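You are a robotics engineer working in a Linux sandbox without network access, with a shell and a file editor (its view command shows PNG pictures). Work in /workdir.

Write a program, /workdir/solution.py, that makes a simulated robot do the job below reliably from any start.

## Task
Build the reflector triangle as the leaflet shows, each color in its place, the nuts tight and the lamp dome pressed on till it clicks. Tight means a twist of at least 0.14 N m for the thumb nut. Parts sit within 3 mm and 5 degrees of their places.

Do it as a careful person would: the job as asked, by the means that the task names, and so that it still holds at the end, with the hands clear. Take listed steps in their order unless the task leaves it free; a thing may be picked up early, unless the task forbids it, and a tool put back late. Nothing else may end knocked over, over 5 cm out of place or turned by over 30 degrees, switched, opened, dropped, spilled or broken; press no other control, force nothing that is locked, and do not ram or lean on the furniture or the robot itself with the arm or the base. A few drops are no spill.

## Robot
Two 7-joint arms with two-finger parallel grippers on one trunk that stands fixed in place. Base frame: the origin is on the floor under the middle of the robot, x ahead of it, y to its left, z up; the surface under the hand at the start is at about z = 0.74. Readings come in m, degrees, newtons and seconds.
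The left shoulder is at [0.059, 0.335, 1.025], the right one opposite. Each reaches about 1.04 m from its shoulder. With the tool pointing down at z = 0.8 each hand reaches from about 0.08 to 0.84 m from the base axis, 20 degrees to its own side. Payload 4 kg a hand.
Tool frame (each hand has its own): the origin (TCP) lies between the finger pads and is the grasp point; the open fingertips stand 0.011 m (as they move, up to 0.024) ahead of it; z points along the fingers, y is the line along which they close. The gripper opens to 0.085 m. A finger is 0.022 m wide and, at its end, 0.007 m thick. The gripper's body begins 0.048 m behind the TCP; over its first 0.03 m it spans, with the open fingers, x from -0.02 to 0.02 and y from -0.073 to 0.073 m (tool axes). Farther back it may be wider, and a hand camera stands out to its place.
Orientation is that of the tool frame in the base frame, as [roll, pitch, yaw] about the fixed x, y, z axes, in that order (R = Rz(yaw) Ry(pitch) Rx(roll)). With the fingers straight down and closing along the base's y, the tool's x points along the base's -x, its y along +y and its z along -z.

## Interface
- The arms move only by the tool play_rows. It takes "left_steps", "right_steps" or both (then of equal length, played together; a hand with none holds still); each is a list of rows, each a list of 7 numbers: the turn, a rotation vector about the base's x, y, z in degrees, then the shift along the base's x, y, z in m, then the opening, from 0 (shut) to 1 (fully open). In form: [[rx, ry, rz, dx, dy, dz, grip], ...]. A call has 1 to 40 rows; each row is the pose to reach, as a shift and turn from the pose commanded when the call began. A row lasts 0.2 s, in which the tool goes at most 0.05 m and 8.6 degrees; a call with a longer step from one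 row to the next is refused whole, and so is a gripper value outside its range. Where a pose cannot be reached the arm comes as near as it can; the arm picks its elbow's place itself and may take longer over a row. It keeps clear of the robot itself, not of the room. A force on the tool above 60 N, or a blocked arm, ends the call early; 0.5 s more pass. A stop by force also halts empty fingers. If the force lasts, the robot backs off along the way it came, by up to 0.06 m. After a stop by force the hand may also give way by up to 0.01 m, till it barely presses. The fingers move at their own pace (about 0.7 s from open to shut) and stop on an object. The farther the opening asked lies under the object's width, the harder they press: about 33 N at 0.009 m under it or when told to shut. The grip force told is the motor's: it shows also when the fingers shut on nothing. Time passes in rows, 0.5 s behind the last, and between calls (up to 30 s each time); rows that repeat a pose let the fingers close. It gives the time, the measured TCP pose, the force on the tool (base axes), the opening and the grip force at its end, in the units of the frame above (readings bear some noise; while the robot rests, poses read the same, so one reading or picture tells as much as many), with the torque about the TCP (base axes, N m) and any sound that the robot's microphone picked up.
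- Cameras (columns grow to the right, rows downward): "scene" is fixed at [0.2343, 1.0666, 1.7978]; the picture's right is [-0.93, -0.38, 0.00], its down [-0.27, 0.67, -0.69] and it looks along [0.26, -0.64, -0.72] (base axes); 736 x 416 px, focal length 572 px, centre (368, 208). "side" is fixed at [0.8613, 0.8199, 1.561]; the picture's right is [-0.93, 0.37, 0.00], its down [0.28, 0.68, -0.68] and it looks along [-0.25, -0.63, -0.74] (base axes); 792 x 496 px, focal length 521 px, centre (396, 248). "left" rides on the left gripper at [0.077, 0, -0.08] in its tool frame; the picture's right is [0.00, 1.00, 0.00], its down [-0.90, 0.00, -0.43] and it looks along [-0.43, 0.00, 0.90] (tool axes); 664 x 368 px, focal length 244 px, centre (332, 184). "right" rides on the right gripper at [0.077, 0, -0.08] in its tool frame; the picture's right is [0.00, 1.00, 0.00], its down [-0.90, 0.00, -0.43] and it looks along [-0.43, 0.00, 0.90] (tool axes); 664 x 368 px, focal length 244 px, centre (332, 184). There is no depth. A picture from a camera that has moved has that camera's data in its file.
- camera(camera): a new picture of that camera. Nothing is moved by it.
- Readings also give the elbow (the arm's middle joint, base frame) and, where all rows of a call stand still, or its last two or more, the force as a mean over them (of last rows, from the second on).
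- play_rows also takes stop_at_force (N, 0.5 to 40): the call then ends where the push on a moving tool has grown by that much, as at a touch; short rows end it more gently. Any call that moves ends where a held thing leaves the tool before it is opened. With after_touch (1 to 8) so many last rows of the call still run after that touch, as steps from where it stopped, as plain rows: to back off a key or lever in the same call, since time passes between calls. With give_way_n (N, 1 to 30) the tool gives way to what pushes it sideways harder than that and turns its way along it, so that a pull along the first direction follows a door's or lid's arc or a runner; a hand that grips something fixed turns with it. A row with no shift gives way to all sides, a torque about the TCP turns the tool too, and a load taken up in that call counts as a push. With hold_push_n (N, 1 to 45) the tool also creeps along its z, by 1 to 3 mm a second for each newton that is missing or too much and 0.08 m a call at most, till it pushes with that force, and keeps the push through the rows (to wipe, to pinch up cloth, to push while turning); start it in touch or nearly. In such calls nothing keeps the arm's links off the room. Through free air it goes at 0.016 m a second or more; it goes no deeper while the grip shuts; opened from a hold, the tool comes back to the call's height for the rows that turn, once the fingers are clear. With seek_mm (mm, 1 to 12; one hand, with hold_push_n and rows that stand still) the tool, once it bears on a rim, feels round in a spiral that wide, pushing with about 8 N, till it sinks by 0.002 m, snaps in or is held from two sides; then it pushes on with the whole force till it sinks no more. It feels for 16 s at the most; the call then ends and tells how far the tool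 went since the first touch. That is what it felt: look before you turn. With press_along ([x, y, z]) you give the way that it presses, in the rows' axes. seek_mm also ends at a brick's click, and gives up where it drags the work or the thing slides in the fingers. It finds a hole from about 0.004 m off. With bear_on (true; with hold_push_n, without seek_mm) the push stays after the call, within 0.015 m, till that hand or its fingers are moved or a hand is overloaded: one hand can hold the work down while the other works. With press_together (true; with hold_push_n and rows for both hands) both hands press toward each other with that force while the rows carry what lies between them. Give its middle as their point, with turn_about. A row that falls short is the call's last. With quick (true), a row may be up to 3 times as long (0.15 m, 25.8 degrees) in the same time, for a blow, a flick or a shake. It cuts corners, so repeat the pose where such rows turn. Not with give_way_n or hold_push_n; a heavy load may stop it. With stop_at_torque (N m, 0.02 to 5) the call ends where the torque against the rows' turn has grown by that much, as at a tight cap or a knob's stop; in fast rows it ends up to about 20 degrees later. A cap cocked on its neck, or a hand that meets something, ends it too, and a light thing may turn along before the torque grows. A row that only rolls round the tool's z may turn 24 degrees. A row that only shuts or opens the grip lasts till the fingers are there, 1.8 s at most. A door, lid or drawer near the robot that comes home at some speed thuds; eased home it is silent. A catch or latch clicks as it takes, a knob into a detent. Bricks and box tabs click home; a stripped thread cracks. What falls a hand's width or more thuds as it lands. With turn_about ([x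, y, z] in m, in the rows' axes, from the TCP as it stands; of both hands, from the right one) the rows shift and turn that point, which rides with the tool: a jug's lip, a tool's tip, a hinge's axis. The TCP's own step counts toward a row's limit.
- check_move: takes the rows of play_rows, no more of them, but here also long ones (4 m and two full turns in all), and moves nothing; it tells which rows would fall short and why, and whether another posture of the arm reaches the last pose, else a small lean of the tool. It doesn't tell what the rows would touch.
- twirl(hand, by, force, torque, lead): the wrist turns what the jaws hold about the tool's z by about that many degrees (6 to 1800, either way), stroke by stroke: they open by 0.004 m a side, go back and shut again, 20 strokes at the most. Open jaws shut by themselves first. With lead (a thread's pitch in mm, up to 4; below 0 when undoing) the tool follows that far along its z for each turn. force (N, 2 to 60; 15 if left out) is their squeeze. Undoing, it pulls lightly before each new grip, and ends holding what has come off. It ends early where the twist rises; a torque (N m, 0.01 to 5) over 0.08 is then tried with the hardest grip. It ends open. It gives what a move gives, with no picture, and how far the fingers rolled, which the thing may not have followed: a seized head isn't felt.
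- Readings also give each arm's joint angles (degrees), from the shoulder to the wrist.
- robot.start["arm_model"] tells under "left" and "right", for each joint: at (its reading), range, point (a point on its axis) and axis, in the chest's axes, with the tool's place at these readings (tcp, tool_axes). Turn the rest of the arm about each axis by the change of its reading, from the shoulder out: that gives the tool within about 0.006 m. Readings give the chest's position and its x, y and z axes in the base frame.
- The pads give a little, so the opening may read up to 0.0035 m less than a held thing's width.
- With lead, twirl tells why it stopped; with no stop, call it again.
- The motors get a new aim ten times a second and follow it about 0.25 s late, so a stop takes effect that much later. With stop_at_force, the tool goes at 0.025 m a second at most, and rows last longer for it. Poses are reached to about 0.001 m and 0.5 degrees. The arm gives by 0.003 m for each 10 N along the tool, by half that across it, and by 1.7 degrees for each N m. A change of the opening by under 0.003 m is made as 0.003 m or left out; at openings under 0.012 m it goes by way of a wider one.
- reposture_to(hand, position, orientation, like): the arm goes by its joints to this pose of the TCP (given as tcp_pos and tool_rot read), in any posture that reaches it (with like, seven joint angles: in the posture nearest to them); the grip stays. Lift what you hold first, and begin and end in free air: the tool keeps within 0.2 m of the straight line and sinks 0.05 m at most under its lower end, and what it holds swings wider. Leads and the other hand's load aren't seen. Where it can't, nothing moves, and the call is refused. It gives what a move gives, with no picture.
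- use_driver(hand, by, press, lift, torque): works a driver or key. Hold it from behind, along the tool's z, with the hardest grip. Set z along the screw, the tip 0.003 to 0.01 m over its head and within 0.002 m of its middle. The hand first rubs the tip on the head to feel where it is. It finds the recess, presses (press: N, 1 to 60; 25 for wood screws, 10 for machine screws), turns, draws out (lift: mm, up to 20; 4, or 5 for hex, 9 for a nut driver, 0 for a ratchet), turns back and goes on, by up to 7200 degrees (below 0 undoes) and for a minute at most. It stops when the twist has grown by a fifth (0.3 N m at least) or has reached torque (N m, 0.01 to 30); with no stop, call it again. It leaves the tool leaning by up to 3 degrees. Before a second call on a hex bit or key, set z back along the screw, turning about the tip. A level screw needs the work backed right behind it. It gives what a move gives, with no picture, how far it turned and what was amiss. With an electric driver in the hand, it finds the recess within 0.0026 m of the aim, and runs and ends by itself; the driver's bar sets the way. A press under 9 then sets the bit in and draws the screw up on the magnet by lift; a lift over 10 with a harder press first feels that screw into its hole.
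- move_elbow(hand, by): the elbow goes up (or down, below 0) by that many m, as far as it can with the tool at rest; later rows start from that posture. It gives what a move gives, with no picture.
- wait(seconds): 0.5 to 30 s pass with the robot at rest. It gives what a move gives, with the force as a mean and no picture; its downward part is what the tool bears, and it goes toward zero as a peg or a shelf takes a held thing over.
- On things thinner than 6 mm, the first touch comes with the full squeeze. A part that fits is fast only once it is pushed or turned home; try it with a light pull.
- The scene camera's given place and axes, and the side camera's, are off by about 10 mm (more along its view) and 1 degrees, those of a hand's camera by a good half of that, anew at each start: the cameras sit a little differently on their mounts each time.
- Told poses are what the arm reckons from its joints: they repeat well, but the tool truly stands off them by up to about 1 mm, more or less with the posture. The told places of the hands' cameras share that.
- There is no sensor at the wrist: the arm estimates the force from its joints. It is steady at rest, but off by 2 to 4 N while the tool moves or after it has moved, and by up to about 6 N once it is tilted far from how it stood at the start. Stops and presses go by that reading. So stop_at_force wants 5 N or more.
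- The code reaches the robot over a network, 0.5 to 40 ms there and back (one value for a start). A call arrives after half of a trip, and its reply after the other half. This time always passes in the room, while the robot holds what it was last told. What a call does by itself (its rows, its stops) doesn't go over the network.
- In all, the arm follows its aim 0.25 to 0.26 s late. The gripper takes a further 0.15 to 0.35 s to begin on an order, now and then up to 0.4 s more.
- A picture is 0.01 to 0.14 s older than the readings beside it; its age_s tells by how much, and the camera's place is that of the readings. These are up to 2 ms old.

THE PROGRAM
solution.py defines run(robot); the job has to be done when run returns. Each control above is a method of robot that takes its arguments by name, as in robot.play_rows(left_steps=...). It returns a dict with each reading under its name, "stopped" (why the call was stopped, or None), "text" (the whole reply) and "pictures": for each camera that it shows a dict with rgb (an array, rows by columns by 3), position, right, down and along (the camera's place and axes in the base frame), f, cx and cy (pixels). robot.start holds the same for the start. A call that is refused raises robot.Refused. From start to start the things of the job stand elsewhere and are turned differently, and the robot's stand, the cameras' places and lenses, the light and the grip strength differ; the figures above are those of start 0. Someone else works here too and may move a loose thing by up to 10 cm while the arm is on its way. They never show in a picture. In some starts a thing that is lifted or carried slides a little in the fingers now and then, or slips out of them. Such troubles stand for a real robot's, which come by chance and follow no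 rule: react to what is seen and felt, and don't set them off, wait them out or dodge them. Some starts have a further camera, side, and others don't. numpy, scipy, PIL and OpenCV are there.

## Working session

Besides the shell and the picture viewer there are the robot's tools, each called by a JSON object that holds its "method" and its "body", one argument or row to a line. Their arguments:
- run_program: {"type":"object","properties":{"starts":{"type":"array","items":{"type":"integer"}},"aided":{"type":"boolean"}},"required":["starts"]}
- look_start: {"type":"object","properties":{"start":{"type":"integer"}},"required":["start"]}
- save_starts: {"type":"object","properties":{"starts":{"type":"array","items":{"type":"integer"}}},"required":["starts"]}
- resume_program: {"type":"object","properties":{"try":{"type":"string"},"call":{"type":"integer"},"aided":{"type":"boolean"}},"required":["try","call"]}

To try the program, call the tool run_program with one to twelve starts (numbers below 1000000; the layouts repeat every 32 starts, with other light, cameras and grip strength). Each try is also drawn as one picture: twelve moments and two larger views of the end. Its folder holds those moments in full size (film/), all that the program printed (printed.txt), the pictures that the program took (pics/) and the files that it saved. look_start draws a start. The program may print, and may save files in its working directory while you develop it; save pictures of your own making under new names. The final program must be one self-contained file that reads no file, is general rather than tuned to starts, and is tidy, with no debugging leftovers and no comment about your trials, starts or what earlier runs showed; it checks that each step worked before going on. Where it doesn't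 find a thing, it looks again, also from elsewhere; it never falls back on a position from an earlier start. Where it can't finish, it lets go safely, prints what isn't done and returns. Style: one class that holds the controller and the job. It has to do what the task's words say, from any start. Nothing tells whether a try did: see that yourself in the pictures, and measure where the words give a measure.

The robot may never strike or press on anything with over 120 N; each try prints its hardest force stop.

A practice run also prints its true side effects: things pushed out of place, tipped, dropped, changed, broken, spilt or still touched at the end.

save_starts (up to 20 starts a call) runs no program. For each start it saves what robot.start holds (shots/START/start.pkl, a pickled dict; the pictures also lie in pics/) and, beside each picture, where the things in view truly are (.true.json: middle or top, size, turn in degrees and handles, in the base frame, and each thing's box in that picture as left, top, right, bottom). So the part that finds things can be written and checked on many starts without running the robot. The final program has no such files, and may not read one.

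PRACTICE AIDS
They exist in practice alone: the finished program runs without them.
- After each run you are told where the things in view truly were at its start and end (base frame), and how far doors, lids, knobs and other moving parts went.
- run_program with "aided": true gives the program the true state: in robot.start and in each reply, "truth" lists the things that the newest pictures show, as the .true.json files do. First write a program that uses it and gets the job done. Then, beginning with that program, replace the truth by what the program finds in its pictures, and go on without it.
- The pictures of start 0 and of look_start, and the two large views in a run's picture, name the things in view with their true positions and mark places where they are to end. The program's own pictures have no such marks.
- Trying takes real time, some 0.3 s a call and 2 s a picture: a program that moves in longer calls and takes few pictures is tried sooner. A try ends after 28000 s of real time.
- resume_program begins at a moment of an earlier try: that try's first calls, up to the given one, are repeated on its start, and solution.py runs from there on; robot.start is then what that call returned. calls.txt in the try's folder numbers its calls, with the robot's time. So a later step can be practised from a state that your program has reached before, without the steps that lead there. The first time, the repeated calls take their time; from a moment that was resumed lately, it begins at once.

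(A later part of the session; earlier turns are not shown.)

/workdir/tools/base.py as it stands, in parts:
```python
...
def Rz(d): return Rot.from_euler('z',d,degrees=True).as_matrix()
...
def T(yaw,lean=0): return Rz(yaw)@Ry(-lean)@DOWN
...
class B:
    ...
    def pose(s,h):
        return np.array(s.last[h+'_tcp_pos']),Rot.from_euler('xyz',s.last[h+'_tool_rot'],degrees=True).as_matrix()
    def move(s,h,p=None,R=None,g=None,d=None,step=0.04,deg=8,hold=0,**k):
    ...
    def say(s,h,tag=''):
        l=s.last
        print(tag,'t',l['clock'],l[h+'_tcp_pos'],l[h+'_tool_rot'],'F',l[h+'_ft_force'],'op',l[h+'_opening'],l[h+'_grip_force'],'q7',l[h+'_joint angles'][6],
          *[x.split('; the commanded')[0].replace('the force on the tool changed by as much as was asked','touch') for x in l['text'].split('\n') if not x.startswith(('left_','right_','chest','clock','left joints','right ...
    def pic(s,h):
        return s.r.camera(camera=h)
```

View /workdir/tmp/m.png

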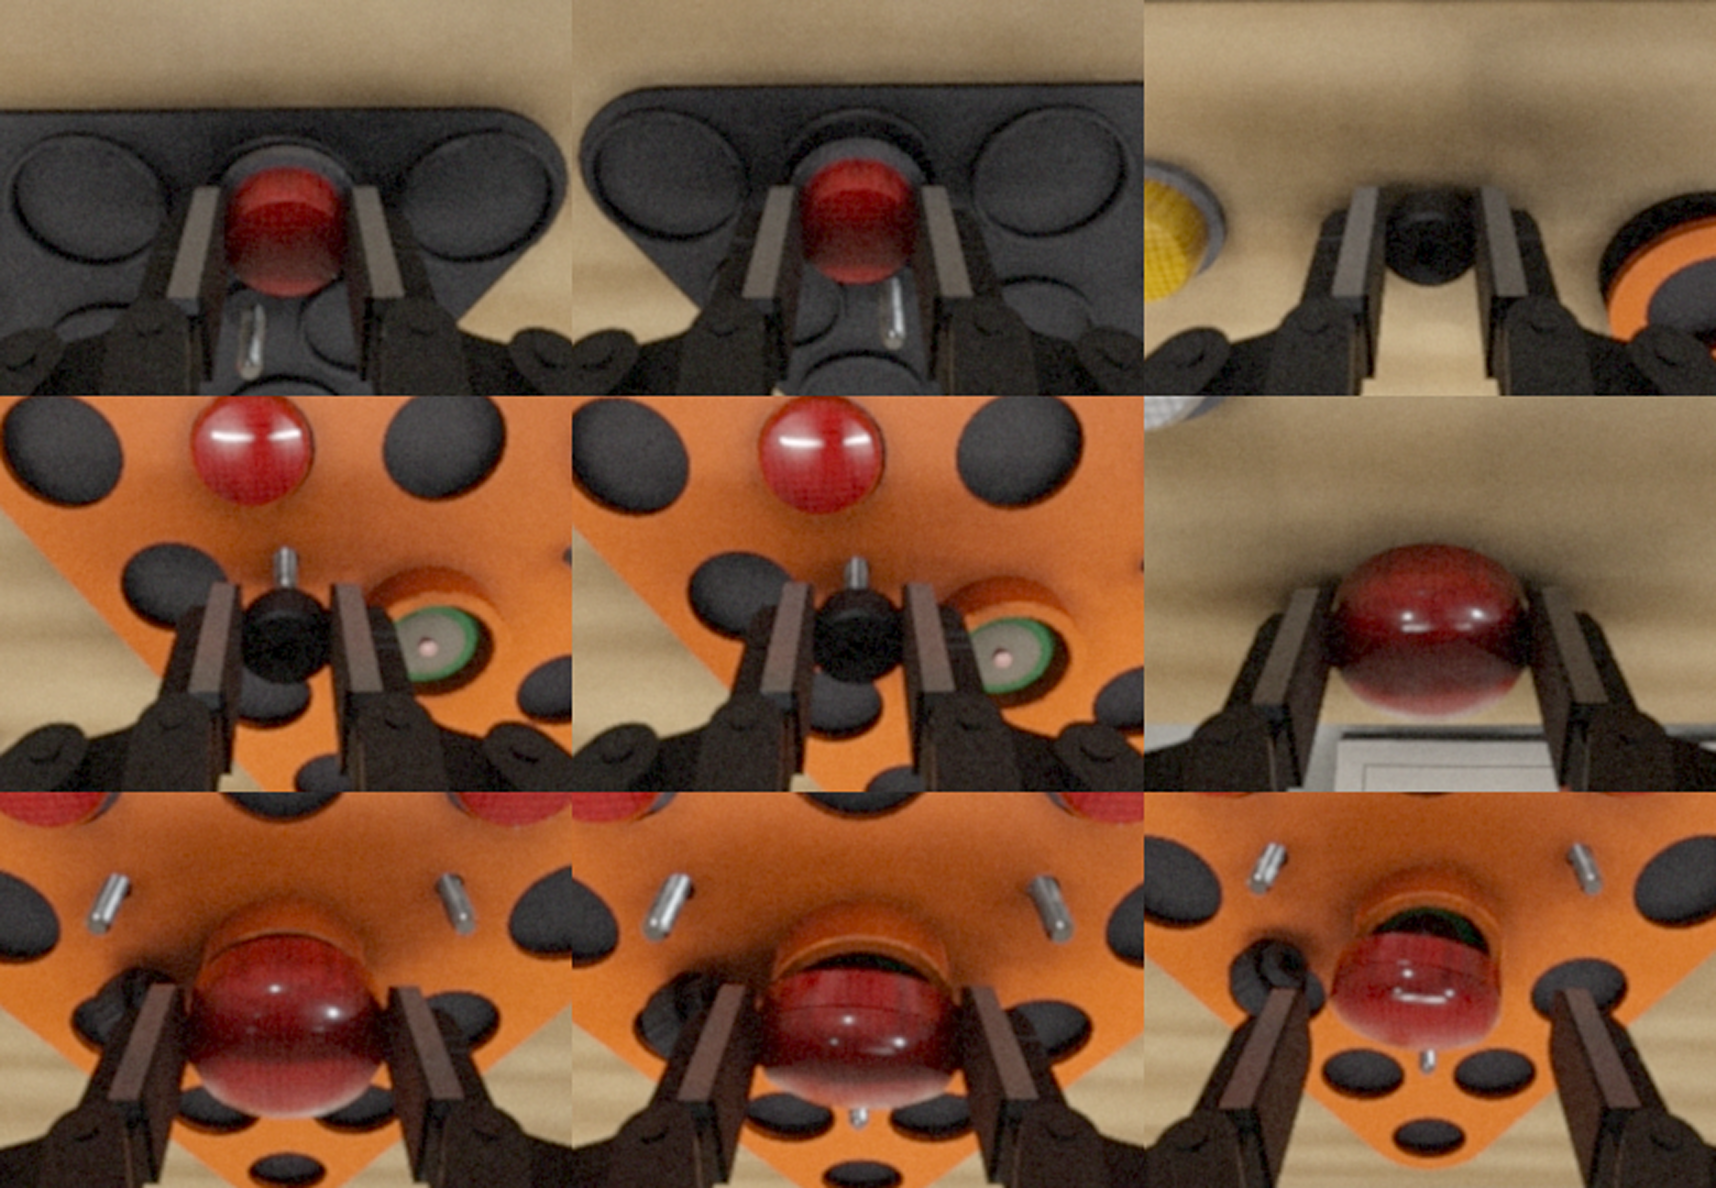

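```bash
cd /workdir; python3 - <<'E'
s=open('tools/base.py').read()
s=s.replace("""'T',l[h+'_torque'],""","").replace("l['stopped'] or '',","").replace("*[x for x in l['text']","*[x.split('; the commanded')[0].replace('the force on the tool changed by as much as was asked','touch') for x in l['text']").replace("'q',[round(x) for x in l[h+'_joint angles']]","'q7',l[h+'_joint angles'][6]")
open('tools/base.py','w').write(s)
E
cat tools/base.py > solution.py; cat >> solution.py <<'E'
def run(robot):
    import sys
    sys.stdout=open('log.txt','w',buffering=1)
    b=B(robot);h='left'
    C=np.array([0.6266,0.2205,0])
    def pick(p,z,R,w):
        q=np.array([*p,z])-R[:,2]*0.0228
        b.move(h,q+[0,0,0.05],R,g=(w+0.016)/0.085);b.move(h,q,R,step=0.01,hold=1)
        b.move(h,g=0);b.say(h,'grip');b.pic(h);b.move(h,d=[0,0,0.045],step=0.015)
    def tr(*n): print([(t['centre'],t['tilt'],t['yaw'],t['foot_top_z']) for t in [b.last['truth'][i] for i in n]])
    def rel(w): b.move(h,g=(w+0.008)/0.085);b.move(h,d=[0,0,0.05],step=0.015);b.pic(h)
    R=T(0)
    for dx in (-0.004,-0.003,-0.001,-0.002):
        b.move(h,d=[0,0,0.812-b.pose(h)[0][2]])
        b.move(h,[0.6026+dx,0.1789,0.812],R)
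        b.move(h,[0.6026+dx,0.1789,0.79],R,step=0.002,stop_at_force=6);b.say(h,'down');tr(15)
    b.pic(h)
    b.move(h,hold=5,hold_push_n=8,seek_mm=3);b.say(h,'seek');tr(15)
    for i in range(5):
        b.last=robot.twirl(hand=h,by=1800 if i else 720,lead=1.0,torque=0.2,force=25);b.say(h,'twirl');tr(0,14,15);b.pic(h)
        if 'twist' in b.last['text'] or 'nothing' in b.last['text']: break
    rel(0.022)
    while b.last['left_joint angles'][6]<60: b.move(h,R=Rz(-60)@b.pose(h)[1])
    R=T(0,10)
    pick([0.764,0.0963],0.754,R,0.049)
    q=C+[0,0,0.786]-R[:,2]*0.0228
    b.move(h,q+[0,0,0.015],R)
    for dx in (0.001,0,-0.004,-0.003,-0.002,-0.001):
        b.move(h,d=[0,0,q[2]-b.pose(h)[0][2]])
        b.move(h,q+[dx,0,0],R)
        b.move(h,q+[dx,0,-0.02],R,step=0.002,stop_at_force=6);b.say(h,'down')
    b.pic(h)
    for i in range(7):
        b.move(h,d=[0,0,-0.002],step=0.001);b.say(h,'press')
        if 'click' in b.last['text']:break
    b.pic(h)
    rel(0.049);tr(0,14,15)
E
```

```text
(no output)
```

{"method": "resume_program", "body": {
  "try": "runs/009_start0",
  "call": 68,
  "aided": true
}}

```text
start 0: the program ran to its end; ended at 419 s after 63 calls; force stops 0; side effects: none; picture: runs/010_start0/film.png
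truly, at the start (base frame, m): back plate middle [0.656, 0.22, 0.764], turned -90.0 degrees; white round reflector middle [0.622, -0.019, 0.758], turned -90.0 degrees; red round reflector middle [0.552, 0.048, 0.758], turned -90.0 degrees; yellow round reflector middle [0.708, -0.025, 0.758], turned -154.0 degrees; red round reflector middle [0.59, -0.184, 0.758], turned 158.0 degrees; white round reflector middle [0.378, -0.23, 0.749], turned 11.0 degrees; red round reflector middle [0.79, -0.178, 0.758], turned -141.0 degrees; yellow round reflector middle [0.552, -0.019, 0.758], turned -90.0 degrees; red round reflector middle [0.622, 0.048, 0.758], turned -90.0 degrees; white round reflector middle [0.692, 0.048, 0.758], turned -90.0 degrees; red round reflector middle [0.552, -0.086, 0.758], turned -90.0 degrees; yellow round reflector middle [0.622, -0.086, 0.758], turned -90.0 degrees; red round reflector middle [0.715, -0.175, 0.758], turned 5.0 degrees; flasher unit middle [0.762, 0.355, 0.758], turned -90.0 degrees; orange face plate middle [0.656, 0.49, 0.765], turned -90.0 degrees; thumb nut middle [0.775, -0.007, 0.757], turned 119.0 degrees
truly, at the end (base frame, m): back plate middle [0.541, 0.214, 0.764], turned 26.0 degrees; white round reflector middle [0.622, -0.019, 0.758], turned -90.0 degrees; red round reflector middle [0.535, 0.114, 0.763], turned 27.0 degrees; yellow round reflector middle [0.708, -0.025, 0.758], turned -154.0 degrees; red round reflector middle [0.59, -0.184, 0.758], turned 158.0 degrees; white round reflector middle [0.378, -0.23, 0.749], turned 11.0 degrees; red round reflector middle [0.79, -0.178, 0.758], turned -141.0 degrees; yellow round reflector middle [0.552, -0.019, 0.758], turned -90.0 degrees; red round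 reflector middle [0.624, 0.159, 0.763], turned 27.0 degrees; white round reflector middle [0.662, 0.004, 0.758], turned -24.0 degrees; red round reflector middle [0.552, -0.086, 0.758], turned -90.0 degrees; yellow round reflector middle [0.622, -0.086, 0.758], turned -90.0 degrees; red round reflector middle [0.715, -0.175, 0.758], turned 5.0 degrees; flasher unit middle [0.554, 0.189, 0.763], turned 27.0 degrees; orange face plate middle [0.54, 0.214, 0.768], turned 26.0 degrees; thumb nut middle [0.601, 0.185, 0.771], turned -154.0 degrees
```

```bash
cd /workdir; d=$(ls -d runs/* | tail -1); echo $d; cat $d/log.txt; ls $d/pics | grep png | xargs
```

```text
runs/010_start0
down t 88.3 [0.599, 0.1796, 0.8079] [-179.7, 0.0, 179.8] F [-2.0, -0.6, 2.3] op 0.0216 33.0 q7 140.1 stopped in row 4 (left hand): touch
[([0.601, 0.18, 0.788], 1, 102.0, [0.779, 0.796])]
down t 91.3 [0.5999, 0.1782, 0.8068] [179.8, -0.2, -179.7] F [-0.1, 0.0, -0.4] op 0.0216 32.4 q7 139.5 stopped in row 6 (left hand): touch
[([0.602, 0.178, 0.787], 0, 102.0, [0.779, 0.795])]
down t 94.2 [0.6015, 0.1791, 0.8079] [-179.7, 0.0, 179.8] F [-2.1, -1.6, 2.1] op 0.0216 32.7 q7 140.3 stopped in row 5 (left hand): touch
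[([0.604, 0.179, 0.788], 0, 102.0, [0.779, 0.796])]
down t 97.1 [0.6006, 0.1785, 0.8068] [179.7, 0.1, -179.9] F [-0.4, -1.2, 0.7] op 0.0216 32.7 q7 139.4 stopped in row 5 (left hand): touch
[([0.603, 0.179, 0.787], 0, 102.0, [0.779, 0.795])]
seek t 114.9 [0.6038, 0.18, 0.7964] [179.7, 0.5, -179.1] F [-3.4, 3.6, 7.0] op 0.0216 32.6 q7 138.4 the left tool went since the first touch: [0.0035, 0.0012, -0.0005]
[([0.606, 0.18, 0.777], 0, 103.0, [0.769, 0.785])]
twirl t 173.6 [0.6038, 0.1811, 0.7953] [-179.8, 1.1, -179.7] F [-0.6, -1.5, -0.2] op 0.0324 0.0 q7 136.9 fingers rolled: 720.0 strokes: 5
[([0.663, 0.218, 0.764], 0, -95.0, [0.749, 0.78]), ([0.663, 0.219, 0.768], 0, -95.0, [0.76, 0.777]), ([0.607, 0.181, 0.775], 0, 103.0, [0.767, 0.783])]
twirl t 233.1 [0.6032, 0.1819, 0.7942] [-179.4, 1.0, 149.6] F [0.1, -1.1, -0.2] op 0.0324 0.0 q7 164.0 fingers rolled: 750.0 strokes: 5
[([0.664, 0.214, 0.764], 0, -99.0, [0.749, 0.78]), ([0.664, 0.215, 0.768], 0, -99.0, [0.76, 0.777]), ([0.605, 0.181, 0.772], 0, 74.0, [0.764, 0.78])]
twirl t 293.0 [0.6026, 0.1832, 0.7935] [-179.0, 1.0, 149.6] F [0.6, -1.0, -0.4] op 0.0324 0.0 q7 164.2 fingers rolled: 720.0 strokes: 5
[([0.671, 0.194, 0.764], 0, -117.0, [0.749, 0.78]), ([0.671, 0.195, 0.768], 0, -117.0, [0.76, 0.777]), ([0.605, 0.181, 0.771], 0, 74.0, [0.763, 0.779])]
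twirl t 366.5 [0.6042, 0.1848, 0.7938] [178.8, -0.4, -20.8] F [0.1, -1.9, 0.9] op 0.0324 0.1 q7 5.6 fingers rolled: 591.0 strokes: 7 stopped: the twist at the wrist rose to the torque asked for
[([0.54, 0.214, 0.764], 0, 27.0, [0.749, 0.78]), ([0.54, 0.214, 0.768], 0, 27.0, [0.76, 0.777]), ([0.601, 0.186, 0.771], 0, -154.0, [0.763, 0.779])]
grip t 378.9 [0.7629, 0.0933, 0.794] [-179.8, 11.3, -179.8] F [-2.9, -1.3, 16.4] op 0.0 22.6 q7 144.9
down t 387.0 [0.624, 0.2203, 0.7889] [179.9, 10.2, -179.8] F [0.3, -1.6, 0.2] op 0.0 26.5 q7 134.7
down t 391.1 [0.6228, 0.2209, 0.7886] [-179.9, 9.9, 179.7] F [0.4, -1.4, 0.6] op 0.0 26.3 q7 135.6
down t 395.1 [0.6187, 0.2204, 0.7891] [-179.9, 9.8, -179.8] F [-2.3, -0.9, 0.8] op 0.0 26.3 q7 134.7
down t 399.2 [0.6193, 0.2205, 0.789] [-179.8, 9.8, 179.8] F [-0.4, -1.5, 1.0] op 0.0 26.4 q7 135.2
down t 403.1 [0.62, 0.2208, 0.7884] [-179.8, 10.0, 179.9] F [-0.3, -1.1, 0.8] op 0.0 26.7 q7 134.8
down t 407.2 [0.6215, 0.2205, 0.7879] [179.9, 10.0, 179.8] F [-1.5, -0.2, 2.1] op 0.0 26.6 q7 134.9
press t 408.4 [0.6214, 0.2204, 0.7877] [179.9, 10.0, 179.8] F [-2.2, -0.1, 4.9] op 0.0 27.1 q7 134.8
press t 409.5 [0.6215, 0.2204, 0.7876] [179.9, 10.0, 179.8] F [-2.8, 0.0, 6.9] op 0.0 26.7 q7 134.8
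press t 410.6 [0.6215, 0.2204, 0.7875] [179.8, 10.0, 179.8] F [-4.0, 0.4, 10.2] op 0.0 26.5 q7 134.8
press t 411.7 [0.6215, 0.2204, 0.7875] [179.8, 10.0, 179.8] F [-5.3, 1.0, 13.5] op 0.0 26.8 q7 134.8
press t 412.8 [0.6216, 0.2203, 0.7874] [179.8, 10.0, 179.7] F [-6.2, 1.2, 16.9] op 0.0 26.5 q7 134.7
press t 413.9 [0.6217, 0.2203, 0.7873] [179.8, 10.1, 179.7] F [-6.6, 0.5, 19.8] op 0.0 26.2 q7 134.7
press t 415.0 [0.6218, 0.2203, 0.7872] [179.8, 10.1, 179.7] F [-7.9, 0.7, 22.9] op 0.0 26.8 q7 134.7
[([0.541, 0.214, 0.764], 0, 26.0, [0.749, 0.78]), ([0.54, 0.214, 0.768], 0, 26.0, [0.76, 0.777]), ([0.601, 0.185, 0.771], 0, -154.0, [0.763, 0.779])]
098_left.png 103_left.png 106_left.png 109_left.png 112_left.png 115_left.png 121_left.png 143_left.png 152_left.png 155_left.png
```

```bash
cd /workdir
stat -c '%y %n' runs/010_start0/solution.py runs/010_start0/film.png solution.py
cat tools/base.py > solution.py; cat >> solution.py <<'E'
def run(robot):
    import sys,time
    sys.stdout=open('log.txt','w',buffering=1)
    b=B(robot);h='left';t0=time.time()
    C=np.array([0.6266,0.2205,0])
    def pick(p,z,R,w):
        q=np.array([*p,z])-R[:,2]*0.0228
        b.move(h,q+[0,0,0.05],R,g=(w+0.016)/0.085);b.move(h,q,R,step=0.01,hold=1)
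        b.move(h,g=0);b.say(h,'grip');b.pic(h);b.move(h,d=[0,0,0.045],step=0.015)
    def tr(*n): print([(t['centre'],t['tilt'],t['yaw'],t['foot_top_z']) for t in [b.last['truth'][i] for i in n]],round(time.time()-t0))
    def rel(w): b.move(h,g=(w+0.008)/0.085);b.move(h,d=[0,0,0.05],step=0.015);b.pic(h)
    R=T(0)
    b.move(h,[0.6003,0.1789,0.812],R)
    for i in range(3): b.move(h,[0.6003,0.1789,0.79],R,step=0.002,stop_at_force=8);b.say(h,'down');tr(15)
    rel(0.022);tr(15)
    b.move(h,R=T(160));b.move(h,[0.6026,0.1789,0.83],T(320))
    R=T(-120,-50);q=C+[-0.0577,-0.1,0.772]-R[:,2]*0.0235+R[:,0]*0.011
    b.move('right',[0.5,-0.1,0.9],T(-120,-30),g=0.1);b.move('right',q+[0,0,0.06],R);b.move('right',q+[0,0,0.01],R);b.say('right')
    b.move('right',d=[0,0,-0.02],step=0.002,stop_at_force=6);b.say('right')
    b.move('right',hold=8,hold_push_n=14,press_along=[0,0,-1],bear_on=True);b.say('right');tr(0,8)
    b.move(h,[0.6026,0.1789,0.7975],T(320),step=0.01);b.say(h)
    robot.camera(camera='side')
    for i in range(6):
        b.last=robot.twirl(hand=h,by=1800,lead=1.0,torque=0.2,force=25);b.say(h,'twirl');b.say('right');tr(0,14,15)
        if 'twist' in b.last['text'] or 'nothing' in b.last['text']: break
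    robot.camera(camera='side')
    for tq in (0.25,0.3,0.4,0.5,0.7):
        b.last=robot.twirl(hand=h,by=120,lead=1.0,torque=tq,force=25);b.say(h,'twirl%g'%tq);tr(0,15)
        if 'crack' in b.last['text']: break
    rel(0.022)
    b.move('right',d=[0,0,0.05],step=0.02);b.move('right',[0.5,-0.2,0.9],T(-120,-30));tr(0,8)
    while b.last['left_joint angles'][6]<60: b.move(h,R=Rz(-60)@b.pose(h)[1])
    R=T(0,10)
    pick([0.764,0.0963],0.754,R,0.049)
    q=C+[0,0,0.786]-R[:,2]*0.0228
    b.move(h,q+[0,0,0.015],R)
    for dx in (0.001,0,-0.004,-0.003,-0.002,-0.001):
        b.move(h,d=[0,0,q[2]-b.pose(h)[0][2]])
        b.move(h,q+[dx,0,0],R)
        b.move(h,q+[dx,0,-0.02],R,step=0.002,stop_at_force=6);b.say(h,'down')
    b.pic(h)
    for i in range(7):
        b.move(h,d=[0,0,-0.002],step=0.001);b.say(h,'press')
        if 'click' in b.last['text']:break
    b.pic(h)
    rel(0.049);tr(0,14,15)
E
```

```text
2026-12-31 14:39:52.046366065 +0000 runs/010_start0/solution.py
1970-01-01 00:00:00.000000000 +0000 runs/010_start0/film.png
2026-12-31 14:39:13.753442486 +0000 solution.py
```

{"method": "resume_program", "body": {
  "try": "runs/009_start0",
  "call": 68,
  "aided": true
}}

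```text
start 0: the program ran to its end; ended at 348 s after 66 calls; force stops 0; side effects: none; picture: runs/011_start0/film.png
truly, at the start (base frame, m): back plate middle [0.656, 0.22, 0.764], turned -90.0 degrees; white round reflector middle [0.622, -0.019, 0.758], turned -90.0 degrees; red round reflector middle [0.552, 0.048, 0.758], turned -90.0 degrees; yellow round reflector middle [0.708, -0.025, 0.758], turned -154.0 degrees; red round reflector middle [0.59, -0.184, 0.758], turned 158.0 degrees; white round reflector middle [0.378, -0.23, 0.749], turned 11.0 degrees; red round reflector middle [0.79, -0.178, 0.758], turned -141.0 degrees; yellow round reflector middle [0.552, -0.019, 0.758], turned -90.0 degrees; red round reflector middle [0.622, 0.048, 0.758], turned -90.0 degrees; white round reflector middle [0.692, 0.048, 0.758], turned -90.0 degrees; red round reflector middle [0.552, -0.086, 0.758], turned -90.0 degrees; yellow round reflector middle [0.622, -0.086, 0.758], turned -90.0 degrees; red round reflector middle [0.715, -0.175, 0.758], turned 5.0 degrees; flasher unit middle [0.762, 0.355, 0.758], turned -90.0 degrees; orange face plate middle [0.656, 0.49, 0.765], turned -90.0 degrees; thumb nut middle [0.775, -0.007, 0.757], turned 119.0 degrees
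truly, at the end (base frame, m): back plate middle [0.671, 0.206, 0.764], turned -99.0 degrees; white round reflector middle [0.623, -0.019, 0.758], turned -90.0 degrees; red round reflector middle [0.594, 0.269, 0.763], turned -99.0 degrees; yellow round reflector middle [0.709, -0.025, 0.758], turned -154.0 degrees; red round reflector middle [0.591, -0.184, 0.758], turned 158.0 degrees; red round reflector middle [0.791, -0.178, 0.758], turned -141.0 degrees; yellow round reflector middle [0.553, -0.019, 0.758], turned -90.0 degrees; red round reflector middle [0.577, 0.171, 0.763], turned -97.0 degrees; white round reflector middle [0.693, 0.048, 0.758], turned -90.0 degrees; red round reflector middle [0.553, -0.086, 0.758], turned -90.0 degrees; yellow round reflector middle [0.623, -0.086, 0.758], turned -90.0 degrees; red round reflector middle [0.716, -0.175, 0.758], turned 5.0 degrees; flasher unit middle [0.643, 0.21, 0.763], turned -100.0 degrees; orange face plate middle [0.671, 0.205, 0.768], turned -99.0 degrees; thumb nut middle [0.612, 0.173, 0.774], turned -32.0 degrees; thumb nut middle [0.764, -0.123, 0.757], turned -155.0 degrees
```

```bash
cd /workdir; d=$(ls -d runs/* | tail -1); echo $d; cat $d/log.txt; ls $d/pics | grep png | xargs
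```

```text
runs/011_start0
down t 89.0 [0.6004, 0.1791, 0.797] [-179.9, 0.1, -179.8] F [-1.4, -0.5, 1.4] op 0.0216 32.9 q7 139.3 stopped in row 12 (left hand): touch
[([0.603, 0.179, 0.777], 0, 102.0, [0.769, 0.785])] 11
down t 90.5 [0.6004, 0.1791, 0.797] [-179.9, 0.1, -179.8] F [-1.4, -0.6, 1.6] op 0.0216 33.1 q7 139.3 stopped in row 4 (left hand): touch
[([0.603, 0.179, 0.777], 0, 102.0, [0.769, 0.785])] 17
down t 91.9 [0.6004, 0.179, 0.7969] [179.9, 0.0, 179.8] F [-1.2, -0.4, 1.5] op 0.0216 32.6 q7 139.6 stopped in row 4 (left hand): touch
[([0.603, 0.179, 0.777], 0, 102.0, [0.769, 0.785])] 23
[([0.603, 0.179, 0.777], 0, 102.0, [0.769, 0.785])] 29
 t 110.4 [0.5636, 0.1101, 0.805] [179.4, -50.3, 60.2] F [1.3, -1.1, 2.5] op 0.0084 0.0 q7 62.2
 t 113.1 [0.5636, 0.1101, 0.7845] [179.4, -50.2, 60.2] F [0.1, -1.5, 2.6] op 0.0084 0.1 q7 62.2
 t 115.5 [0.5638, 0.1105, 0.7778] [179.5, -50.7, 60.3] F [-3.7, -3.7, 14.4] op 0.0084 0.1 q7 62.2
[([0.656, 0.221, 0.764], 0, -90.0, [0.749, 0.779]), ([0.569, 0.171, 0.763], 0, -87.0, [0.754, 0.772])] 57
 t 116.8 [0.6026, 0.1789, 0.7973] [-179.9, -0.2, 140.0] F [-0.4, -1.4, 1.4] op 0.0304 0.1 q7 -130.1
twirl t 183.5 [0.6057, 0.1789, 0.795] [180.0, 0.6, -102.9] F [-0.3, -0.8, 0.5] op 0.0324 0.0 q7 70.5 fingers rolled: 752.0 strokes: 8
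 t 183.5 [0.5634, 0.1133, 0.7778] [179.6, -51.1, 60.5] F [-3.0, 0.7, 14.4] op 0.0088 0.7 q7 62.0 fingers rolled: 752.0 strokes: 8
[([0.661, 0.217, 0.764], 0, -94.0, [0.749, 0.779]), ([0.661, 0.218, 0.768], 0, -93.0, [0.759, 0.778]), ([0.606, 0.179, 0.774], 0, 36.0, [0.766, 0.782])] 423
twirl t 195.7 [0.6074, 0.1792, 0.7958] [179.0, 0.7, -109.5] F [-0.1, -1.8, -0.1] op 0.0324 0.0 q7 76.6 fingers rolled: 3.0 strokes: 2 stopped: the twist at the wrist rose to the torque asked for
 t 195.7 [0.5638, 0.1133, 0.7778] [179.4, -51.0, 60.5] F [-1.4, 1.1, 13.8] op 0.0088 0.8 q7 62.0 fingers rolled: 3.0 strokes: 2 stopped: the twist at the wrist rose to the torque asked for
[([0.663, 0.216, 0.764], 0, -95.0, [0.749, 0.779]), ([0.663, 0.216, 0.768], 0, -94.0, [0.759, 0.777]), ([0.607, 0.179, 0.774], 0, 27.0, [0.766, 0.782])] 490
twirl0.25 t 207.1 [0.6088, 0.1787, 0.7962] [178.2, 0.7, -111.5] F [1.6, -1.9, -0.5] op 0.0324 0.1 q7 78.5 fingers rolled: 2.0 strokes: 2 stopped: the twist at the wrist rose to the torque asked for
[([0.665, 0.214, 0.764], 0, -96.0, [0.749, 0.779]), ([0.608, 0.178, 0.774], 0, 24.0, [0.766, 0.782])] 560
twirl0.3 t 225.6 [0.6232, 0.1675, 0.7969] [168.9, -0.5, -133.7] F [1.1, -2.0, -1.4] op 0.0528 0.0 q7 100.3 fingers rolled: 2.0 strokes: 2 stopped: the twist at the wrist rose to the torque asked for
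[([0.68, 0.191, 0.764], 0, -107.0, [0.749, 0.779]), ([0.617, 0.166, 0.774], 0, 13.0, [0.766, 0.782])] 674
twirl0.4 t 237.3 [0.6246, 0.1666, 0.7977] [167.3, -0.8, -136.2] F [1.3, -2.0, -0.4] op 0.0348 0.0 q7 103.1 fingers rolled: 2.0 strokes: 2 stopped: the twist at the wrist rose to the torque asked for
[([0.68, 0.191, 0.764], 0, -107.0, [0.749, 0.779]), ([0.618, 0.166, 0.774], 0, 10.0, [0.766, 0.782])] 752
twirl0.5 t 300.2 [0.6227, 0.1599, 0.805] [172.1, 9.3, -85.3] F [-1.7, -1.0, -1.5] op 0.0 26.6 q7 56.6 fingers rolled: 85.0 strokes: 3 stopped: the grip shut on nothing
[([0.671, 0.206, 0.764], 0, -99.0, [0.749, 0.779]), ([0.612, 0.174, 0.774], 0, -32.0, [0.766, 0.782])] 1117
twirl0.7 t 302.2 [0.6227, 0.1598, 0.805] [172.1, 9.3, -85.3] F [-1.4, -0.9, -1.6] op 0.0 27.0 q7 56.6 fingers rolled: 0.0 strokes: 0 stopped: the jaws are shut, and hold nothing
[([0.671, 0.206, 0.764], 0, -99.0, [0.749, 0.779]), ([0.612, 0.174, 0.774], 0, -32.0, [0.766, 0.782])] 1131
[([0.67, 0.206, 0.764], 0, -99.0, [0.749, 0.78]), ([0.577, 0.171, 0.763], 0, -96.0, [0.754, 0.772])] 1156
grip t 315.6 [0.7598, 0.0965, 0.7776] [180.0, 10.3, -179.9] F [-0.8, -0.8, -0.4] op 0.0488 32.9 q7 145.5
down t 322.7 [0.6233, 0.2205, 0.8053] [180.0, 10.0, 179.7] F [-0.3, -0.9, 0.8] op 0.0488 32.5 q7 136.6 stopped in row 4 (left hand): touch
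down t 325.5 [0.6229, 0.22, 0.8051] [180.0, 10.0, -179.8] F [0.1, -1.0, 0.1] op 0.0488 32.8 q7 136.1 stopped in row 5 (left hand): touch
down t 328.5 [0.6188, 0.2205, 0.8051] [180.0, 9.9, 179.7] F [0.0, -1.7, -0.4] op 0.0488 32.7 q7 136.2 stopped in row 5 (left hand): touch
down t 331.4 [0.6196, 0.221, 0.8054] [-180.0, 9.9, -179.8] F [-1.5, 0.2, -0.1] op 0.0488 32.3 q7 135.9 stopped in row 5 (left hand): touch
down t 334.2 [0.6207, 0.2207, 0.8053] [-180.0, 9.9, -179.8] F [-0.8, -1.0, 0.5] op 0.0488 32.9 q7 136.0 stopped in row 4 (left hand): touch
down t 337.1 [0.6218, 0.2201, 0.8051] [180.0, 9.9, 179.7] F [-0.6, 0.0, 1.2] op 0.0488 32.7 q7 136.4 stopped in row 4 (left hand): touch
press t 338.2 [0.622, 0.2199, 0.8051] [-179.9, 10.0, 179.7] F [-1.2, -0.2, 4.1] op 0.0488 32.9 q7 136.4
press t 339.3 [0.6222, 0.2199, 0.805] [-179.8, 10.2, 179.7] F [-2.0, -0.9, 6.8] op 0.0488 32.6 q7 136.4
press t 340.4 [0.6222, 0.2199, 0.805] [-179.7, 10.3, 179.7] F [-1.8, -0.3, 9.7] op 0.0488 32.4 q7 136.3
press t 341.5 [0.6223, 0.2199, 0.8049] [-179.6, 10.5, 179.7] F [-3.5, 0.0, 14.0] op 0.0488 32.7 q7 136.2
press t 342.6 [0.6224, 0.2199, 0.8049] [-179.6, 10.6, 179.7] F [-4.7, 0.7, 16.6] op 0.0488 33.0 q7 136.1
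press t 343.8 [0.6225, 0.2198, 0.8049] [-179.6, 10.7, 179.7] F [-6.2, 1.0, 20.1] op 0.0488 33.3 q7 136.0
press t 344.9 [0.6226, 0.2198, 0.8048] [-179.6, 10.8, 179.6] F [-7.5, 1.5, 23.0] op 0.0488 33.0 q7 136.0
[([0.671, 0.206, 0.764], 0, -99.0, [0.749, 0.78]), ([0.671, 0.205, 0.768], 0, -99.0, [0.76, 0.777]), ([0.612, 0.173, 0.774], 0, -32.0, [0.766, 0.782])] 1251
092_left.png 104_side.png 109_side.png 120_left.png 127_left.png 150_left.png 158_left.png 161_left.png
```

```bash
cd /workdir
python3 - <<'E'
import cv2,numpy as np,glob
ims=[cv2.imread(f'runs/011_start0/pics/{n}_side.png')[60:380,220:560] for n in ['104','109']]
M=np.hstack(ims)
M=(255*(M/255.)**0.55).astype(np.uint8)
cv2.imwrite('tmp/m.png',cv2.resize(M,None,fx=2.3,fy=2.3,interpolation=cv2.INTER_CUBIC))
E
```

```text
(no output)
```

View /workdir/tmp/m.png

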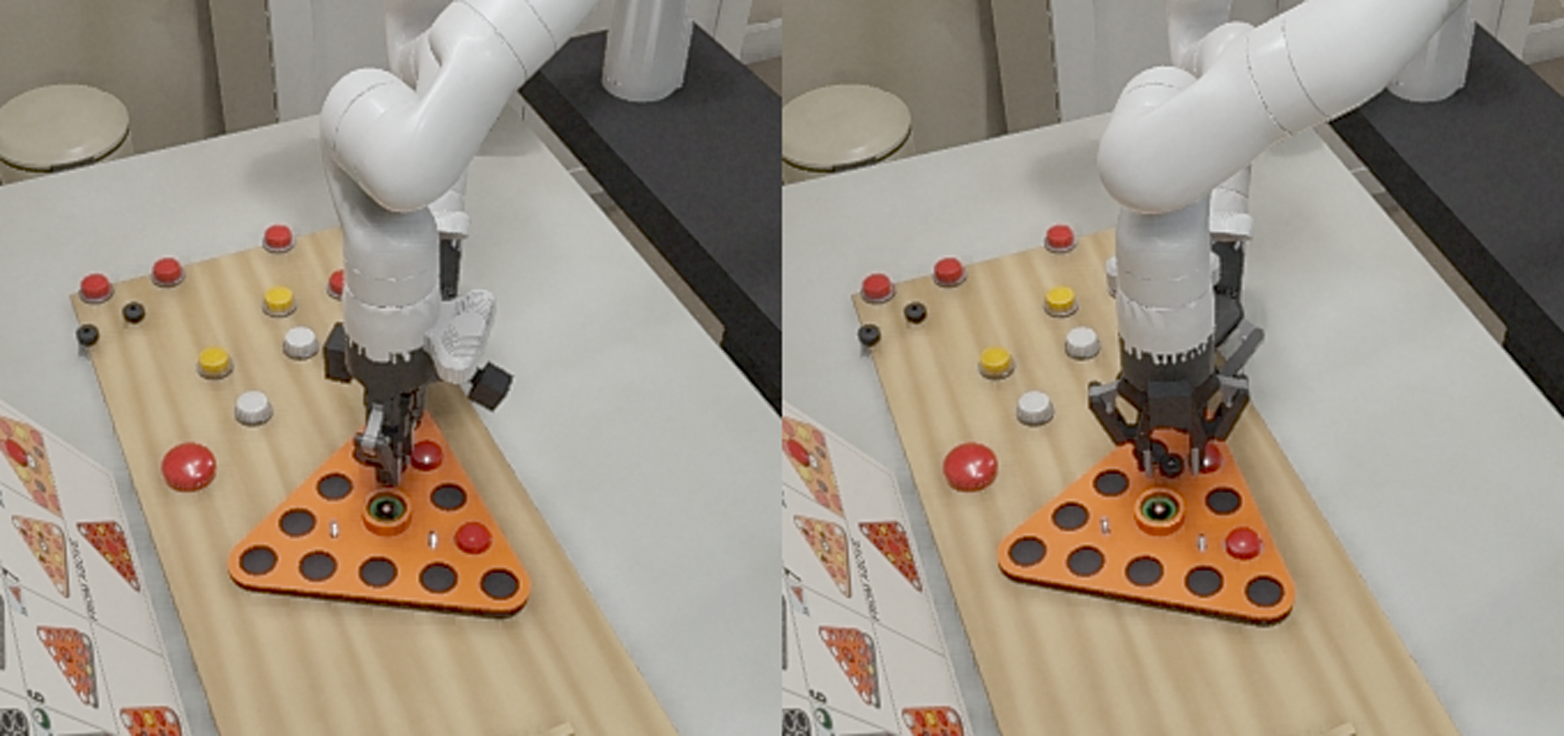

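```bash
cd /workdir; grep -E " (100|101|102|116)\.[0-9] s" runs/011_start0/calls.txt | xargs
cat tools/base.py > solution.py; cat >> solution.py <<'E'
def run(robot):
    import sys,time
    sys.stdout=open('log.txt','w',buffering=1)
    b=B(robot);h='left';t0=time.time()
    def pick(p,z,R,w):
        q=np.array([*p,z])-R[:,2]*0.0228
        b.move(h,q+[0,0,0.05],R,g=(w+0.016)/0.085);b.move(h,q,R,step=0.01,hold=1)
        b.move(h,g=0);b.say(h,'grip');b.pic(h);b.move(h,d=[0,0,0.045],step=0.015)
    def tr(*n): print([(t['centre'],t['tilt'],t['yaw'],t['foot_top_z']) for t in [[t for t in b.last['truth'] if t['name'].startswith(i)][0] for i in n]],round(time.time()-t0))
    def rel(w): b.move(h,g=(w+0.008)/0.085);b.move(h,d=[0,0,0.05],step=0.015);b.pic(h)
    o=0.028/0.085
    def play(rows,**k): b.last=robot.play_rows(left_steps=rows,**k)
    turn=[[0,0,-23.5*i,0,0,-0.001*23.5*i/360,0] for i in range(0,10)]
    back=[[0,0,-23.5*i,0,0,-0.001*23.5*i/360,o] for i in range(9,-1,-1)]
    for i in range(4):
        play((turn+back)*2);b.say(h,'run');tr('back','thumb')
    done=False
    for i in range(5):
        play([[0,0,0,0,0,0,0]]);b.say(h,'shut')
        play(turn[1:] if i<1 else [[0,0,-5.875*i,0,0,-0.001*5.875*i/360,0] for i in range(1,37)],stop_at_torque=0.15);b.say(h,'turn');tr('back','thumb')
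        if b.last['stopped']: break
        play([[0,0,23.5*i,0,0,0.001*23.5*i/360,o] for i in range(0,10)])
    for i in range(14):
        play([[0,0,-3 if i<8 else -8,0,0,0,0]]);print(b.last['left_torque'],end=' ');b.say(h);tr('back','thumb')
        if 'crack' in b.last['text']: break
    rel(0.022)
    b.move('right',d=[0,0,0.05],step=0.02);b.move('right',[0.5,-0.2,0.9],T(-120,-30));tr('back')
    t=b.last['truth'][0];a=np.radians(t['yaw']+90)
    C=np.array([t['centre'][0]-0.0004-0.0289*np.cos(a),t['centre'][1]+0.0003-0.0289*np.sin(a),0]);print(C)
    b.move(h,R=T(130))
    R=T(0,10)
    pick([0.764,0.0963],0.754,R,0.049)
    q=C+[0,0,0.786]-R[:,2]*0.0228
    b.move(h,q+[0,0,0.015],R)
    for dx in (0.001,-0.003,-0.002,0,-0.001):
        b.move(h,d=[0,0,q[2]-b.pose(h)[0][2]])
        b.move(h,q+[dx,0,0],R)
        b.move(h,q+[dx,0,-0.02],R,step=0.002,stop_at_force=6);b.say(h,'down');b.pic(h)
    for i in range(10):
        b.move(h,d=[0,0,-0.002],step=0.002);b.say(h,'press')
        if 'click' in b.last['text']:break
    b.pic(h)
    rel(0.049);tr('back')
E
```

```text
83 116.8 s play_rows 84 116.8 s camera
```

{"method": "resume_program", "body": {
  "try": "runs/011_start0",
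  "call": 83,
  "aided": true
}}

```text
start 0: the program ran to its end; ended at 247 s after 69 calls; force stops 0; side effects: none; picture: runs/012_start0/film.png
truly, at the start (base frame, m): back plate middle [0.656, 0.22, 0.764], turned -90.0 degrees; white round reflector middle [0.622, -0.019, 0.758], turned -90.0 degrees; red round reflector middle [0.552, 0.048, 0.758], turned -90.0 degrees; yellow round reflector middle [0.708, -0.025, 0.758], turned -154.0 degrees; red round reflector middle [0.59, -0.184, 0.758], turned 158.0 degrees; white round reflector middle [0.378, -0.23, 0.749], turned 11.0 degrees; red round reflector middle [0.79, -0.178, 0.758], turned -141.0 degrees; yellow round reflector middle [0.552, -0.019, 0.758], turned -90.0 degrees; red round reflector middle [0.622, 0.048, 0.758], turned -90.0 degrees; white round reflector middle [0.692, 0.048, 0.758], turned -90.0 degrees; red round reflector middle [0.552, -0.086, 0.758], turned -90.0 degrees; yellow round reflector middle [0.622, -0.086, 0.758], turned -90.0 degrees; red round reflector middle [0.715, -0.175, 0.758], turned 5.0 degrees; flasher unit middle [0.762, 0.355, 0.758], turned -90.0 degrees; orange face plate middle [0.656, 0.49, 0.765], turned -90.0 degrees; thumb nut middle [0.775, -0.007, 0.757], turned 119.0 degrees
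truly, at the end (base frame, m): back plate middle [0.657, 0.221, 0.764], turned -90.0 degrees; white round reflector middle [0.622, -0.019, 0.758], turned -90.0 degrees; red round reflector middle [0.57, 0.272, 0.763], turned -90.0 degrees; yellow round reflector middle [0.708, -0.025, 0.758], turned -154.0 degrees; red round reflector middle [0.59, -0.184, 0.758], turned 158.0 degrees; white round reflector middle [0.378, -0.23, 0.749], turned 11.0 degrees; red round reflector middle [0.79, -0.177, 0.758], turned -141.0 degrees; yellow round reflector middle [0.552, -0.019, 0.758], turned -90.0 degrees; red round reflector middle [0.57, 0.171, 0.763], turned -87.0 degrees; white round reflector middle [0.692, 0.048, 0.758], turned -90.0 degrees; red round reflector middle [0.552, -0.086, 0.758], turned -90.0 degrees; yellow round reflector middle [0.622, -0.086, 0.758], turned -90.0 degrees; red round reflector middle [0.715, -0.175, 0.758], turned 5.0 degrees; flasher unit middle [0.628, 0.221, 0.763], turned -90.0 degrees; orange face plate middle [0.657, 0.222, 0.768], turned -90.0 degrees; thumb nut middle [0.604, 0.18, 0.771], turned -109.0 degrees
```

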